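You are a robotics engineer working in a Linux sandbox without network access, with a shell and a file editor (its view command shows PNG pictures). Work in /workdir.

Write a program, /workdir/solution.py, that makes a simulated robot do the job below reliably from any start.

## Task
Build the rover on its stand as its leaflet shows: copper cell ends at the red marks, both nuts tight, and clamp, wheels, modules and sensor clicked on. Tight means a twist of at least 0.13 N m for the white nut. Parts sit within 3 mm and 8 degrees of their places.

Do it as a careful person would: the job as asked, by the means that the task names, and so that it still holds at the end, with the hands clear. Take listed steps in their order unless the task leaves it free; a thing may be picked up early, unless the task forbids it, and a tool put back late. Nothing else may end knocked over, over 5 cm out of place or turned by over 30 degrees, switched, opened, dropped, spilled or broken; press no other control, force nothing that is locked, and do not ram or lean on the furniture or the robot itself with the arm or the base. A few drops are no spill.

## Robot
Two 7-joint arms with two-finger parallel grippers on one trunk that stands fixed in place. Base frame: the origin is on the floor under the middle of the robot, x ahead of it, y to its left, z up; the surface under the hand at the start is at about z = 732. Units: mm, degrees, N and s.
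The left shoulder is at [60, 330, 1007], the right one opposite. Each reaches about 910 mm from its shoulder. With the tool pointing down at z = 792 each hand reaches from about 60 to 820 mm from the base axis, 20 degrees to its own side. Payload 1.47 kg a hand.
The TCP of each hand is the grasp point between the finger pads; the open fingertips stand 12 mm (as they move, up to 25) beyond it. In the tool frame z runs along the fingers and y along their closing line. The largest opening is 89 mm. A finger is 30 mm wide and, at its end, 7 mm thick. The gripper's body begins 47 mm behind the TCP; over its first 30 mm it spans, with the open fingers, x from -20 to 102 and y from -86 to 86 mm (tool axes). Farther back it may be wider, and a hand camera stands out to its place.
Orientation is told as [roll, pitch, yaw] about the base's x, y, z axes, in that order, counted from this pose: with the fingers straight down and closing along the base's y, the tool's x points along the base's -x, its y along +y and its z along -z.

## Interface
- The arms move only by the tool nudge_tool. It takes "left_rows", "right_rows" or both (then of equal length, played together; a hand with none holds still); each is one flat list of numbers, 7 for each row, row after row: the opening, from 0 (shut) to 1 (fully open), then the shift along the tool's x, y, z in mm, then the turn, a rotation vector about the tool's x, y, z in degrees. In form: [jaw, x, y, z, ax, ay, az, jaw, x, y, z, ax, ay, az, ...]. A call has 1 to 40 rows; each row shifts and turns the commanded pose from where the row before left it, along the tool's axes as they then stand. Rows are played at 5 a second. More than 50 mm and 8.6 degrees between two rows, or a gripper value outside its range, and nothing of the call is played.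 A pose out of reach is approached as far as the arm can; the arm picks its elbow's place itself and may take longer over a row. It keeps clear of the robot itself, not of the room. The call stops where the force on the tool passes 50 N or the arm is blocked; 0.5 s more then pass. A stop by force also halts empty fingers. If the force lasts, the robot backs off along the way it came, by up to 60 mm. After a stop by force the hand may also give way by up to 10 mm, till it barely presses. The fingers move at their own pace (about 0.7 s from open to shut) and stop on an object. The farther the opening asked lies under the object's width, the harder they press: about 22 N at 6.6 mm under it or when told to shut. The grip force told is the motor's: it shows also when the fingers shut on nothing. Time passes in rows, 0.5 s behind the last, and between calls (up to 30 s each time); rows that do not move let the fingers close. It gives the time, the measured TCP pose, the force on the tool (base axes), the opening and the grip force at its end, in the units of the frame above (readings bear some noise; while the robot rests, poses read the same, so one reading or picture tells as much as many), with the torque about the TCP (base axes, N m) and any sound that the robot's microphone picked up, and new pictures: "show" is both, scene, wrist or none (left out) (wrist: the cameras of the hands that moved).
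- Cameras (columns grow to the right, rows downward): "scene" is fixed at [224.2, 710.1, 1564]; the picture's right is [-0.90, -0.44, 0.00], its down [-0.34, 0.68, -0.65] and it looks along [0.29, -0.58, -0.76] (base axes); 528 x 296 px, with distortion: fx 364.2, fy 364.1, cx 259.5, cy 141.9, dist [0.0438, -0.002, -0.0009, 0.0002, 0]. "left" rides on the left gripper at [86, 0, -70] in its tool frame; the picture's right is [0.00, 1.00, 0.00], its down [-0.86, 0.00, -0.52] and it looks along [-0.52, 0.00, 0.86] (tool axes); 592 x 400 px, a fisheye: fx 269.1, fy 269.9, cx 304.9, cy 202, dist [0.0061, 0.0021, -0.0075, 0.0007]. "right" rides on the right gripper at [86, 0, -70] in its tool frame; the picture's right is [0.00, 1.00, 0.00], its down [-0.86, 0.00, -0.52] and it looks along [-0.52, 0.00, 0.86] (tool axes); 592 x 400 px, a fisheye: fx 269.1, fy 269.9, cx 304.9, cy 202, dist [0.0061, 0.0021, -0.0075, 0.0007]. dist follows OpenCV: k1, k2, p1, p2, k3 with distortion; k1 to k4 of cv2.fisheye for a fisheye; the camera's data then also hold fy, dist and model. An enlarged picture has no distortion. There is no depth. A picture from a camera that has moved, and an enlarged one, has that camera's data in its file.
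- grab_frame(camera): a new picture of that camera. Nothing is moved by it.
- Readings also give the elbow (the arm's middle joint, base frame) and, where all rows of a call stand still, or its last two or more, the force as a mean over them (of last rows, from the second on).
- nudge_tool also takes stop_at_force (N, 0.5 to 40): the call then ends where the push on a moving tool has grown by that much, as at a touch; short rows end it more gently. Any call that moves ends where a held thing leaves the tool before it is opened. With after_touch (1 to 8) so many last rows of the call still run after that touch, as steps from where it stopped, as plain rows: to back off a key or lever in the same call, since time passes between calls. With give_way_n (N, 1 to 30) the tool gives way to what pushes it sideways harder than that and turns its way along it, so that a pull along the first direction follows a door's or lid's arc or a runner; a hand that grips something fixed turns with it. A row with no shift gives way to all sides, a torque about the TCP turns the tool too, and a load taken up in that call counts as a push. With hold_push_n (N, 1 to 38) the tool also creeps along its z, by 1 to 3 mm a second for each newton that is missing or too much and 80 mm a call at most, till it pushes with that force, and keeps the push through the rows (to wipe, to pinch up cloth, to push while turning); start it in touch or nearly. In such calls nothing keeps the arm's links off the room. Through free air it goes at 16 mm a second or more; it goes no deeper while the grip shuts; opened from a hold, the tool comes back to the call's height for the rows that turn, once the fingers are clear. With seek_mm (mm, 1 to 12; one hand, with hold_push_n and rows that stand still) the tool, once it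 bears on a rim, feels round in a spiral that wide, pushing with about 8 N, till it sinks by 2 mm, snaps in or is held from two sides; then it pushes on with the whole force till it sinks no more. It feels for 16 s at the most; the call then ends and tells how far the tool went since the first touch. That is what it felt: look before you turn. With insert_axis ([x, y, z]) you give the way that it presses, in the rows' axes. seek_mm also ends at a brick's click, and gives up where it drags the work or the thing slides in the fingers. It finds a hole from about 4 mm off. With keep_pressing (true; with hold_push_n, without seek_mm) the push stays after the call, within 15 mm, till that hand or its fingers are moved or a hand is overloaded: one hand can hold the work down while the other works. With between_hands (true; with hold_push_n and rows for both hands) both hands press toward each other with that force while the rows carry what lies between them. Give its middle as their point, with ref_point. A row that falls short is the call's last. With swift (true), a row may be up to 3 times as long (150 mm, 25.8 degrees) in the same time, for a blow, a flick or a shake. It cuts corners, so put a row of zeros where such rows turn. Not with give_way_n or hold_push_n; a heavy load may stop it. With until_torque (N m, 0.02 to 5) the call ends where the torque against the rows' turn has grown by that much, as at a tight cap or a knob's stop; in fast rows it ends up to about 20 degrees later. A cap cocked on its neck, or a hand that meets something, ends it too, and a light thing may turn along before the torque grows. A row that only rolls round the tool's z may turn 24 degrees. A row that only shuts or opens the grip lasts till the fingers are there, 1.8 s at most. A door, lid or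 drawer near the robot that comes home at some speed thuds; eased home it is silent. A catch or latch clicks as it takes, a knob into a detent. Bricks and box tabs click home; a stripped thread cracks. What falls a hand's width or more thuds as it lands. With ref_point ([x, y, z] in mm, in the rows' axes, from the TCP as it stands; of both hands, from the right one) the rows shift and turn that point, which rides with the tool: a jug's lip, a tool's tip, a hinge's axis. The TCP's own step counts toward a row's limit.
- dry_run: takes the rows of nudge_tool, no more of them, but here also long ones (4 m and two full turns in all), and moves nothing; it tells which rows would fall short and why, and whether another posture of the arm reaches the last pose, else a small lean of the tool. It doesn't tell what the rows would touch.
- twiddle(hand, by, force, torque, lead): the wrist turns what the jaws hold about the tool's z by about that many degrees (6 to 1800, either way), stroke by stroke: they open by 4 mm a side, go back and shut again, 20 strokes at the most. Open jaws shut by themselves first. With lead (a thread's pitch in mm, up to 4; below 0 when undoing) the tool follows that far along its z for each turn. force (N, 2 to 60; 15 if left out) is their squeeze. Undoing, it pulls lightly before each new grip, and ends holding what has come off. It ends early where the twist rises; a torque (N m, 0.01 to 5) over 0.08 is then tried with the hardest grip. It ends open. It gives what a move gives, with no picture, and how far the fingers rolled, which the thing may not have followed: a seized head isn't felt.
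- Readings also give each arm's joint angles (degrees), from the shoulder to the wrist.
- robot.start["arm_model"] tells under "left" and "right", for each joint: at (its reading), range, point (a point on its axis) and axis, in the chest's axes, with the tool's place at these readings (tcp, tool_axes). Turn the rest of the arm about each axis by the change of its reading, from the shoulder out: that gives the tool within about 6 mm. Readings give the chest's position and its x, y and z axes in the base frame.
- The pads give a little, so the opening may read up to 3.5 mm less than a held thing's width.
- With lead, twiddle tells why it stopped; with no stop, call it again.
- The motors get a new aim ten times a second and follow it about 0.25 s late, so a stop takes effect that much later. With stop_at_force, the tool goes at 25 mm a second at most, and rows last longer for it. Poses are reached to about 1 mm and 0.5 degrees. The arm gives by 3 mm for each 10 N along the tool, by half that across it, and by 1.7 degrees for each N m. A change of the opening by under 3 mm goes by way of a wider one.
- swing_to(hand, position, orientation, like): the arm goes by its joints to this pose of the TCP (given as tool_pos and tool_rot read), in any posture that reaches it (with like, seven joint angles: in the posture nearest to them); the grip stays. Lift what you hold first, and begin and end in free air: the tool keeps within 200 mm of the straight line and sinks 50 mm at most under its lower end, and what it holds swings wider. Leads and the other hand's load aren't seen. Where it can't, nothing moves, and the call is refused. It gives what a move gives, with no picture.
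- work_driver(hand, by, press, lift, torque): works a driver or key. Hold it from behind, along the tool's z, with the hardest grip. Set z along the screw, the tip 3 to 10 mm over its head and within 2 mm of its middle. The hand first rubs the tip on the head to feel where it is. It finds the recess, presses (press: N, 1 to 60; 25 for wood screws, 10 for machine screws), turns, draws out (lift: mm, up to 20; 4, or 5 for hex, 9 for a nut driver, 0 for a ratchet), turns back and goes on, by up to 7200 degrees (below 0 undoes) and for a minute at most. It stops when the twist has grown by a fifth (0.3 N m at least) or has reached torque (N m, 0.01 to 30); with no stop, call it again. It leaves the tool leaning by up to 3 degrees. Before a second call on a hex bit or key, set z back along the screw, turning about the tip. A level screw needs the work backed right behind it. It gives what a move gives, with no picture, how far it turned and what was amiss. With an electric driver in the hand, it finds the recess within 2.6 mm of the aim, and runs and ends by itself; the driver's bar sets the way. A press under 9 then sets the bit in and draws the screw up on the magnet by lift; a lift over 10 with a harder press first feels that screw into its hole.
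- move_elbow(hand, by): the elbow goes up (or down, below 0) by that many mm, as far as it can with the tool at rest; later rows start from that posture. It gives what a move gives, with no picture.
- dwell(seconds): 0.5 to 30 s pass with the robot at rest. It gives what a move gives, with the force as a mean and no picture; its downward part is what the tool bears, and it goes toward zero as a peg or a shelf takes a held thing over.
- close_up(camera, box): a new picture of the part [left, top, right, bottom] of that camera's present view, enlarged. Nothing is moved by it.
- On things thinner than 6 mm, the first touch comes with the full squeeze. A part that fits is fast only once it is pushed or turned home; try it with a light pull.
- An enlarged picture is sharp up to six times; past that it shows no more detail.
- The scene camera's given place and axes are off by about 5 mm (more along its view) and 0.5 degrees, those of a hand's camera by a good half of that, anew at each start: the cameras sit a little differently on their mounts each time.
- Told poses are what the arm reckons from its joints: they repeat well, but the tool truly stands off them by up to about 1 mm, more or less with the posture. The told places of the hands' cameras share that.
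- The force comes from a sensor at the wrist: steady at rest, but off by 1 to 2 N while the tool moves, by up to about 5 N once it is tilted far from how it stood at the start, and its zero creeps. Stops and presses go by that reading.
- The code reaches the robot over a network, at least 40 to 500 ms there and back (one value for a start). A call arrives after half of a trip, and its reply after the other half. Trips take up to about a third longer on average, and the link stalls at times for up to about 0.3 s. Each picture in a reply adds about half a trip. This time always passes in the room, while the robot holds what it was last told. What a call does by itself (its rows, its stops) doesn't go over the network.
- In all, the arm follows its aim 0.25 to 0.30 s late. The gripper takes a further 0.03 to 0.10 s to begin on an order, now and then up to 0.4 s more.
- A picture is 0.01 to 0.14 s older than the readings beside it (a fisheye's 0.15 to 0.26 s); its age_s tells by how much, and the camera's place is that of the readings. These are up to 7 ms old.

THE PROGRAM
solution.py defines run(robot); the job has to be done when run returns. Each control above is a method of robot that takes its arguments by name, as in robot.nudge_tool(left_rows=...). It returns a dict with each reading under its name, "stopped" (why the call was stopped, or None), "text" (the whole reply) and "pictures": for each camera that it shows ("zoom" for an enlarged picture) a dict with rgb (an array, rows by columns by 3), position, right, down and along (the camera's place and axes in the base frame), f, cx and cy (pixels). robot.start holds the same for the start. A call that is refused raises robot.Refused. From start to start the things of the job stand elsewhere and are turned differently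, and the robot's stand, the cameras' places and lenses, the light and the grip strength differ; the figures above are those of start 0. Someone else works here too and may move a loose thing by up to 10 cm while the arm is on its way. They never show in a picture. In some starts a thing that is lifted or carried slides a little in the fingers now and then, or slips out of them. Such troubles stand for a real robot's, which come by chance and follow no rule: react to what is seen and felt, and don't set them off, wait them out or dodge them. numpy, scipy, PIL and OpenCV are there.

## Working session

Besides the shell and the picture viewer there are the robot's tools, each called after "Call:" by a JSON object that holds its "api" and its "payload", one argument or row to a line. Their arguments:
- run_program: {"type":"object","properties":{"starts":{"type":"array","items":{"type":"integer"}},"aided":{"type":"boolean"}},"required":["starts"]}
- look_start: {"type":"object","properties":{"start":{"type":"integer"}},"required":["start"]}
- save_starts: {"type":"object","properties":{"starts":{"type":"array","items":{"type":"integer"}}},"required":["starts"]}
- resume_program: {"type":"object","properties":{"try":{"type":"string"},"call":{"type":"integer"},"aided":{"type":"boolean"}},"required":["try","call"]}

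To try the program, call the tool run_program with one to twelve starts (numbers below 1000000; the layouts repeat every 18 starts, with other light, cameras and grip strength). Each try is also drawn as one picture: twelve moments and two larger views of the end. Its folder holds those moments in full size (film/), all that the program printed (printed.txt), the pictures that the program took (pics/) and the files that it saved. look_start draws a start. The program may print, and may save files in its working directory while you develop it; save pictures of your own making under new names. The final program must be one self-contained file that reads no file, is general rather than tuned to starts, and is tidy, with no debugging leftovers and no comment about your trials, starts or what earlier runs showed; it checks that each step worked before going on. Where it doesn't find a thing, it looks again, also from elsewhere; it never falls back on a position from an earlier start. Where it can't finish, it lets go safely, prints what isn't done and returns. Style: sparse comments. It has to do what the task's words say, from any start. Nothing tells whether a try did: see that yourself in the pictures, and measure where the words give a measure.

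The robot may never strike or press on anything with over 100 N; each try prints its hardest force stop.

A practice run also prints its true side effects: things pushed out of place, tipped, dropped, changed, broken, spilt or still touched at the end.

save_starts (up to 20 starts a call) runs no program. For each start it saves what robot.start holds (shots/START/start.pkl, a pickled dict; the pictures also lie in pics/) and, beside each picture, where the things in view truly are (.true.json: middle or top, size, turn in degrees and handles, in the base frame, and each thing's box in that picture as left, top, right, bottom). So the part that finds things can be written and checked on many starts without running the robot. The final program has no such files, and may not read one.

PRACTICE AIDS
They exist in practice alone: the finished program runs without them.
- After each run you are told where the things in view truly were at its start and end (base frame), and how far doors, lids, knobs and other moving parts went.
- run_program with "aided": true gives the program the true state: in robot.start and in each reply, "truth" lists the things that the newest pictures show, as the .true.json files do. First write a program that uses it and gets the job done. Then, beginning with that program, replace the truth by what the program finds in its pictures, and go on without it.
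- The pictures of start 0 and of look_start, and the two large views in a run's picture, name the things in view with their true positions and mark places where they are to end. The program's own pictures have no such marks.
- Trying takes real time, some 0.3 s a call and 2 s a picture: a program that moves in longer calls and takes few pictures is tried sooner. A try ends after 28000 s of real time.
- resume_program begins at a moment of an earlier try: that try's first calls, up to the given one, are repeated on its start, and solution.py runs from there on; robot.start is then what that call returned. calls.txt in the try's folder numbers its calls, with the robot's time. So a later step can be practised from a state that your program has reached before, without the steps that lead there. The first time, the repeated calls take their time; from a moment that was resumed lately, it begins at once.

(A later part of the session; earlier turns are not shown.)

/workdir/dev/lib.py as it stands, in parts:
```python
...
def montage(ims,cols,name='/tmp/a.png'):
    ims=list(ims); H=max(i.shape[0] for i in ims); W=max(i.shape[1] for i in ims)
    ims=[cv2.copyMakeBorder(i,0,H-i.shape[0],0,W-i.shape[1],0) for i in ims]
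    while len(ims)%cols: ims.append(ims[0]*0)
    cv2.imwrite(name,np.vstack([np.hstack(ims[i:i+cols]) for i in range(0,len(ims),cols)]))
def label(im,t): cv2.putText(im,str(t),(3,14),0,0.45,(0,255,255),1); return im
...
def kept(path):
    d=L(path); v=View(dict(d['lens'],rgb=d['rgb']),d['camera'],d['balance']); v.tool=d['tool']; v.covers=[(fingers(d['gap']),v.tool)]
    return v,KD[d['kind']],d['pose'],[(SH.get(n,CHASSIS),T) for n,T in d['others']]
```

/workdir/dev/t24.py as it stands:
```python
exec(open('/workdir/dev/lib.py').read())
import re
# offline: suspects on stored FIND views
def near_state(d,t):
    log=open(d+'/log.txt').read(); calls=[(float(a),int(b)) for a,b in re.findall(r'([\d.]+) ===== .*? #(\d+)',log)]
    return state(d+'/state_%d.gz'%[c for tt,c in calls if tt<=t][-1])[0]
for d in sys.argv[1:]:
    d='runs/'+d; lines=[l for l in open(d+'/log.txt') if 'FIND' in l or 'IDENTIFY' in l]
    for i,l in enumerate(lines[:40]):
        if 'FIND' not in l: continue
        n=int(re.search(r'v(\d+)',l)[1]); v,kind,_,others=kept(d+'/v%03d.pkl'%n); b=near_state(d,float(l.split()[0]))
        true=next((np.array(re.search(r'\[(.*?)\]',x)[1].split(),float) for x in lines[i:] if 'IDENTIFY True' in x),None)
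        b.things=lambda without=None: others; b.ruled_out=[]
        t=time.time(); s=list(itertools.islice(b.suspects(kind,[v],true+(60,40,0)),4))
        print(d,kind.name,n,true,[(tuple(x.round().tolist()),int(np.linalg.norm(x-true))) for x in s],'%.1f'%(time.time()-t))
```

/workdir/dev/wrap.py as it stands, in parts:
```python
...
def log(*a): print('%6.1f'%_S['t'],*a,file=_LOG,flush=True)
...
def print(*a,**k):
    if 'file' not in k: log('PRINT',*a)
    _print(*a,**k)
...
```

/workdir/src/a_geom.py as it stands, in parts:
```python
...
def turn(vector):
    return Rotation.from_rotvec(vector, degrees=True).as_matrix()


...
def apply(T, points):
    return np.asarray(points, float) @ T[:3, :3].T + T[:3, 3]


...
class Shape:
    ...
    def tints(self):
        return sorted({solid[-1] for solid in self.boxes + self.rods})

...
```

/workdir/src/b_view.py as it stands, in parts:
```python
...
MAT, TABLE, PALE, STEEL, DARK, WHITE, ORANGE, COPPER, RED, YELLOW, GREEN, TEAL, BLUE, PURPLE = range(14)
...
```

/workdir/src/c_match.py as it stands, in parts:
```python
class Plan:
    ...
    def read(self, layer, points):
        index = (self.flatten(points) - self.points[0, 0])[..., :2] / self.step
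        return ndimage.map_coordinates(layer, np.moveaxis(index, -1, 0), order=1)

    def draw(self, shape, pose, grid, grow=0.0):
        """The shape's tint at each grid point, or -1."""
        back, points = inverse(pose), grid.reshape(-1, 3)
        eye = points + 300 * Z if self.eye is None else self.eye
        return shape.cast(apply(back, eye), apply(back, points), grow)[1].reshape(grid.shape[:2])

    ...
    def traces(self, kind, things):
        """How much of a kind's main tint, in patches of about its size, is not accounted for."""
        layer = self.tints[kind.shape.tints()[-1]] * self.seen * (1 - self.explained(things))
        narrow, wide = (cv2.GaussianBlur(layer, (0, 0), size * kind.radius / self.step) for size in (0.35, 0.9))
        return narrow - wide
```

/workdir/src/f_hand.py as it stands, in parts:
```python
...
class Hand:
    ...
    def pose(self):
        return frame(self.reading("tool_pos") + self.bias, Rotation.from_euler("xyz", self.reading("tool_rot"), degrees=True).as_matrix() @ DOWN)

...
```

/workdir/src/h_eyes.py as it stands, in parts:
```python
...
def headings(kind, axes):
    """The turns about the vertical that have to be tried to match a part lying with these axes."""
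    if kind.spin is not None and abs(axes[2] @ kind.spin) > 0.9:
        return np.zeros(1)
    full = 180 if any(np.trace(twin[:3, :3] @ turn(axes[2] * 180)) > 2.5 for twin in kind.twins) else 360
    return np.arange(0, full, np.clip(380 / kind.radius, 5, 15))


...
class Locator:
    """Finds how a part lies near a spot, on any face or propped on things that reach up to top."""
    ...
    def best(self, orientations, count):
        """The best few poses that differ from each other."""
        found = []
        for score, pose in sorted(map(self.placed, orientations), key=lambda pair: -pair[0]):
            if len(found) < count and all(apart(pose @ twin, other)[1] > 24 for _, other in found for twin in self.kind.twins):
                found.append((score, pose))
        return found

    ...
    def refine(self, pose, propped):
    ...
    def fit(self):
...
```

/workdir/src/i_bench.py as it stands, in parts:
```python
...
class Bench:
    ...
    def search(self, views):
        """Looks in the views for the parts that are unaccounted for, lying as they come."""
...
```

```bash
cd /workdir && sed -i 's/for size in (0.35, 0.9))/for size in (0.6, 1.3))/' src/c_match.py && python3 dev/t24.py 015_start13 015_start3 016_start19 016_start20 016_start24 016_start22 | cut -c1-200 | head -16
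cat > dev/t25.py <<'EOF'
exec(open('/workdir/dev/lib.py').read())
import re
# offline: Locator on stored IDENTIFY views.  args: dir[:last view number] ... ; env TOP
ims=[]
for a in sys.argv[1:]:
    d='runs/'+a.split(':')[0]
    for l in open(d+'/log.txt'):
        if 'IDENTIFY' not in l: continue
        n=int(re.search(r'v(\d+)',l)[1])
        if ':' in a and str(n) not in a.split(':')[1].split(','): continue
        old=d<'runs/017'; got=[kept(d+'/v%03d.pkl'%k) for k in range(n-(1 if old else 2),n+1)]; views=[g[0] for g in got]; _,kind,pose,others=got[0]
        floor=others[0][1][2,3]-26; spot=apply(pose,kind.middle); m=re.search(r'top ([\d.]+)',l); top=float(m[1]) if m else floor+float(os.environ.get('TOP',0))
        t=time.time(); loc=Locator(kind,spot,views,others,floor,top); fit=loc.fit()
        print(a[:11],n,l.split()[2],kind.name,re.findall(r'\[.*?\]',l)[:2],'->',*((apply(fit.pose,kind.middle),fit.pose[2,:3],'q %.2f'%fit.quality) if fit else [None]),'c',loc.centre.round(),'%.1fs'%(time.time()-t))
        ims+=[label(draw(v,[(kind.shape,fit.pose)] if fit else [],size=260),n) for v in views]
montage(ims,6)
EOF
python3 dev/t25.py 015_start13 015_start3 016_start19 016_start20 016_start24 016_start22:49,51,55,65,83,95; TOP=12 python3 dev/t25.py 015_start13 015_start3 016_start19 016_start20 016_start24  016_start22:49,51,55,65,83,95
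```

```text
runs/015_start13 motor 4 [555.37  77.34 749.91] [((541.0, 83.0, 741.0), 17), ((575.0, 77.0, 741.0), 21), ((513.0, 103.0, 741.0), 50), ((547.0, 49.0, 741.0), 30)] 0.1
runs/015_start3 clamp 22 [499.22 122.94 737.09] [((487.0, 125.0, 740.0), 12), ((523.0, 113.0, 740.0), 26), ((477.0, 293.0, 740.0), 171), ((599.0, 293.0, 740.0), 197)] 0.1
runs/015_start3 wheel 33 [490.85 233.38 740.29] [((507.0, 229.0, 740.0), 16), ((481.0, 215.0, 740.0), 20), ((485.0, 249.0, 740.0), 16), ((597.0, 293.0, 740.0), 122)] 0.1
runs/015_start3 wheel 38 [562.93 226.56 740.31] [((581.0, 223.0, 740.0), 18), ((553.0, 213.0, 740.0), 16), ((559.0, 243.0, 740.0), 17), ((733.0, 293.0, 740.0), 183)] 0.1
runs/016_start19 wheel 38 [478.42 153.57 739.99] [((495.0, 160.0, 740.0), 17), ((481.0, 134.0, 740.0), 19), ((393.0, 118.0, 740.0), 92), ((393.0, 230.0, 740.0), 114)] 0.1
runs/016_start19 sensor 116 [ 781.43 -255.17  738.76] [((783.0, -252.0, 740.0), 3), ((649.0, -422.0, 740.0), 213), ((783.0, -280.0, 740.0), 25), ((781.0, -224.0, 740.0), 31)] 0.1
runs/016_start20 clamp 21 [512.69  97.02 737.19] [((515.0, 92.0, 741.0), 6), ((517.0, 130.0, 741.0), 33), ((525.0, 48.0, 766.0), 57), ((645.0, 240.0, 741.0), 195)] 0.1
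runs/016_start24 wheel 41 [419.39 220.79 761.22] [((405.0, 222.0, 740.0), 25), ((379.0, 236.0, 740.0), 48), ((433.0, 212.0, 740.0), 26), ((489.0, 294.0, 740.0), 103)] 0.1
runs/016_start24 wheel 47 [419.39 220.79 761.22] [((433.0, 244.0, 740.0), 34), ((447.0, 218.0, 740.0), 34), ((403.0, 244.0, 740.0), 35), ((419.0, 270.0, 740.0), 53)] 0.1
runs/016_start24 nut 98 [ 480.72 -217.31  739.22] [((479.0, -218.0, 740.0), 2), ((513.0, -368.0, 740.0), 153), ((567.0, -146.0, 761.0), 114)] 0.1
runs/016_start22 wheel 47 [402.01 270.65 761.14] [((389.0, 271.0, 741.0), 23), ((363.0, 285.0, 741.0), 46), ((417.0, 261.0, 741.0), 26), ((567.0, 345.0, 741.0), 182)] 0.1
runs/016_start22 wheel 53 [402.01 270.65 761.14] [((417.0, 293.0, 741.0), 33), ((559.0, 117.0, 806.0), 224), ((431.0, 267.0, 741.0), 35), ((387.0, 293.0, 741.0), 33)] 0.1
runs/016_start22 wheel 61 [402.01 270.65 761.14] [((355.0, 289.0, 741.0), 54), ((383.0, 279.0, 741.0), 28), ((411.0, 269.0, 741.0), 22), ((565.0, 121.0, 741.0), 222)] 0.1
runs/016_start22 wheel 67 [402.04 270.39 761.4 ] [((387.0, 273.0, 741.0), 25), ((413.0, 259.0, 741.0), 25), ((361.0, 287.0, 741.0), 48), ((563.0, 125.0, 806.0), 221)] 0.1
runs/016_start22 wheel 73 [402.04 270.39 761.4 ] [((417.0, 293.0, 741.0), 33), ((431.0, 267.0, 741.0), 35), ((557.0, 117.0, 806.0), 222), ((387.0, 293.0, 741.0), 33)] 0.1
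runs/016_start22 wheel 81 [402.04 270.39 761.4 ] [((355.0, 289.0, 741.0), 54), ((391.0, 279.0, 741.0), 24), ((419.0, 269.0, 741.0), 26), ((565.0, 121.0, 741.0), 221)] 0.1
015_start13 6 True motor ['[555.37  77.34 749.91]', '[-0.01 -0.    1.  ]'] -> [555.37  77.34 749.91] [-0.01 -0.    1.  ] q 0.55 c [545.  81. 745.] 2.6s
015_start3 24 True clamp ['[499.22 122.94 737.09]', '[0. 0. 1.]'] -> [499.22 122.94 737.08] [0. 0. 1.] q 0.68 c [508. 119. 740.] 0.4s
015_start3 35 True wheel ['[490.85 233.38 740.29]', '[-0.  0.  1.]'] -> [490.85 233.38 740.29] [-0. -0. -1.] q 0.80 c [501. 229. 736.] 0.5s
015_start3 40 True wheel ['[562.93 226.56 740.31]', '[0. 0. 1.]'] -> [562.93 226.56 740.31] [ 0. -0. -1.] q 0.82 c [575. 223. 736.] 0.4s
016_start19 40 True wheel ['[478.42 153.57 739.99]', '[-0. -0.  1.]'] -> [478.42 153.57 739.99] [-0. -0.  1.] q 0.77 c [484. 148. 736.] 0.4s
016_start19 118 True sensor ['[ 781.43 -255.17  738.76]', '[ 1.   -0.   -0.01]'] -> [ 781.43 -255.16  738.77] [ 1.   -0.   -0.01] q 0.65 c [ 784. -255.  736.] 0.9s
016_start20 23 True clamp ['[512.69  97.02 737.19]', '[0.01 0.   1.  ]'] -> [512.69  97.02 737.19] [0.01 0.   1.  ] q 0.92 c [514.  98. 741.] 0.4s
016_start24 43 False wheel ['[427.58 253.65 759.95]', '[-0.92  0.38 -0.  ]'] -> [419.66 220.59 761.66] [-0.92  0.38  0.  ] q 0.78 c [412. 230. 760.] 0.8s
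016_start24 45 False wheel ['[403.58 263.65 759.95]', '[-0.92  0.38 -0.  ]'] -> [419.15 220.84 760.78] [-0.92  0.38  0.  ] q 0.65 c [416. 240. 760.] 0.8s
016_start24 49 True wheel ['[419.39 220.79 761.22]', '[ 1. -0. -0.]'] -> [419.39 220.79 761.22] [-0.92  0.38  0.  ] q 0.73 c [416. 224. 760.] 0.8s
016_start24 100 True nut ['[ 480.72 -217.31  739.22]', '[-0. -0.  1.]'] -> [ 482.37 -218.89  741.81] [ 1.   -0.    0.01] q 0.30 c [ 480. -218.  744.] 1.2s
016_start22 49 False wheel ['[389.59 314.57 760.78]', '[-0.92  0.38 -0.  ]'] -> [401.85 270.3  761.24] [-0.92  0.38  0.01] q 0.70 c [388. 291. 759.] 0.7s
016_start22 51 False wheel ['[581.59  96.57 760.78]', '[-0.92  0.38 -0.  ]'] -> [571.36 113.29 761.28] [-0.92  0.38 -0.01] q 0.35 c [568. 121. 761.] 1.0s
016_start22 55 False wheel ['[629.59  90.57 760.78]', '[-0.92  0.38 -0.  ]'] -> [589.69 105.67 760.82] [-0.92  0.38  0.01] q 0.13 c [606. 115. 761.] 0.9s
016_start22 65 True wheel ['[402.01 270.65 761.14]', '[ 1.  0. -0.]'] -> [402.01 270.65 761.14] [-0.92  0.38  0.  ] q 0.67 c [402. 275. 761.] 1.1s
016_start22 83 True wheel ['[402.04 270.39 761.4 ]', '[ 1.  0. -0.]'] -> [402.04 270.39 761.4 ] [-0.92  0.38  0.  ] q 0.74 c [398. 273. 761.] 0.7s
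016_start22 95 False wheel ['[585.59 114.57 760.78]', '[-0.92  0.38 -0.  ]'] -> [571.58 111.58 761.95] [-0.92  0.38 -0.  ] q 0.46 c [576. 125. 761.] 1.0s
015_start13 6 True motor ['[555.37  77.34 749.91]', '[-0.01 -0.    1.  ]'] -> [555.37  77.34 749.91] [-0.01 -0.    1.  ] q 0.55 c [545.  81. 745.] 9.2s
015_start3 24 True clamp ['[499.22 122.94 737.09]', '[0. 0. 1.]'] -> [499.22 122.94 737.08] [0. 0. 1.] q 0.68 c [508. 119. 740.] 2.1s
015_start3 35 True wheel ['[490.85 233.38 740.29]', '[-0.  0.  1.]'] -> [490.85 233.38 740.29] [-0. -0. -1.] q 0.80 c [501. 229. 736.] 3.0s
015_start3 40 True wheel ['[562.93 226.56 740.31]', '[0. 0. 1.]'] -> [562.93 226.56 740.31] [ 0. -0. -1.] q 0.82 c [575. 223. 736.] 3.0s
016_start19 40 True wheel ['[478.42 153.57 739.99]', '[-0. -0.  1.]'] -> [478.42 153.57 739.99] [-0. -0.  1.] q 0.77 c [484. 148. 736.] 3.1s
016_start19 118 True sensor ['[ 781.43 -255.17  738.76]', '[ 1.   -0.   -0.01]'] -> [ 781.43 -255.16  738.77] [ 1.   -0.   -0.01] q 0.65 c [ 784. -255.  736.] 6.8s
016_start20 23 True clamp ['[512.69  97.02 737.19]', '[0.01 0.   1.  ]'] -> [512.7   97.02 737.19] [0.01 0.   1.  ] q 0.92 c [514.  98. 741.] 2.2s
016_start24 43 False wheel ['[427.58 253.65 759.95]', '[-0.92  0.38 -0.  ]'] -> [419.67 220.59 761.65] [-0.92  0.38 -0.  ] q 0.78 c [416. 230. 770.] 3.1s
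016_start24 45 False wheel ['[403.58 263.65 759.95]', '[-0.92  0.38 -0.  ]'] -> [419.15 220.84 760.78] [-0.92  0.38  0.  ] q 0.65 c [414. 240. 766.] 3.2s
016_start24 49 True wheel ['[419.39 220.79 761.22]', '[ 1. -0. -0.]'] -> [419.39 220.79 761.22] [-0.92  0.38  0.  ] q 0.73 c [420. 222. 772.] 3.6s
016_start24 100 True nut ['[ 480.72 -217.31  739.22]', '[-0. -0.  1.]'] -> [ 479.2  -217.3   744.15] [-0.67 -0.32 -0.67] q 0.27 c [ 480. -218.  746.] 3.2s
016_start22 49 False wheel ['[389.59 314.57 760.78]', '[-0.92  0.38 -0.  ]'] -> [401.85 270.3  761.24] [-0.92  0.38  0.01] q 0.70 c [388. 291. 759.] 2.8s
016_start22 51 False wheel ['[581.59  96.57 760.78]', '[-0.92  0.38 -0.  ]'] -> [572.7  116.36 772.  ] [-0.92  0.38  0.05] q 0.82 c [572. 121. 773.] 3.1s
016_start22 55 False wheel ['[629.59  90.57 760.78]', '[-0.92  0.38 -0.  ]'] -> [589.21 124.81 772.78] [-0.92  0.38 -0.  ] q 0.21 c [606. 115. 773.] 2.9s
016_start22 65 True wheel ['[402.01 270.65 761.14]', '[ 1.  0. -0.]'] -> [402.01 270.65 761.14] [-0.92  0.38  0.  ] q 0.67 c [404. 275. 773.] 3.2s
016_start22 83 True wheel ['[402.04 270.39 761.4 ]', '[ 1.  0. -0.]'] -> [402.04 270.39 761.41] [-0.92  0.38  0.  ] q 0.74 c [404. 271. 773.] 3.2s
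016_start22 95 False wheel ['[585.59 114.57 760.78]', '[-0.92  0.38 -0.  ]'] -> [577.25 111.07 771.24] [-0.92  0.38  0.05] q 0.79 c [578. 121. 773.] 3.3s
```

```bash
cd /workdir && cat > /tmp/u.py <<'EOF'
exec(open('/workdir/dev/lib.py').read())
got=[kept('runs/016_start24/v%03d.pkl'%k) for k in (99,100)]; views=[g[0] for g in got]; _,kind,pose,others=got[0]
floor=others[0][1][2,3]-26; spot=apply(pose,kind.middle)
loc=Locator(kind,spot,views,others,floor,floor)
for face in kind.faces:
    for s,p in loc.best([turn(Z * yaw) @ face for yaw in headings(kind, face)],2):
        f=loc.refine(p,False); print(face[2],'%.2f'%s,apply(p,kind.middle),apply(f.pose,kind.middle),'%.2f %.0f'%(f.quality,f.evidence))
ims=[draw(v,[],size=330) for v in views]+[cv2.resize(np.uint8(255*p.tints[WHITE])[...,None].repeat(3,2),(330,330)) for p in loc.plans]
montage(ims,4)
EOF
python3 /tmp/u.py
```

```text
[0. 0. 1.] 0.79 [ 480.12 -217.9   738.53] [ 480.72 -217.31  739.22] 0.81 239
[ 0.  0. -1.] 0.71 [ 478.32 -217.9   738.53] [ 480.78 -219.23  739.66] 0.31 -66
[1. 0. 0.] 0.82 [ 481.02 -218.8   742.03] [ 482.37 -218.89  741.81] 0.30 -66
[1. 0. 0.] 0.82 [ 479.22 -217.    742.03] [ 479.63 -215.45  741.67] 0.27 -88
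[-0.68  0.09  0.73] 0.81 [ 479.22 -218.8   740.91] [ 480.46 -218.51  740.72] 0.27 -77
[-0.68  0.09  0.73] 0.81 [ 480.12 -217.    740.91] [ 481.68 -216.47  740.55] 0.25 -97
```

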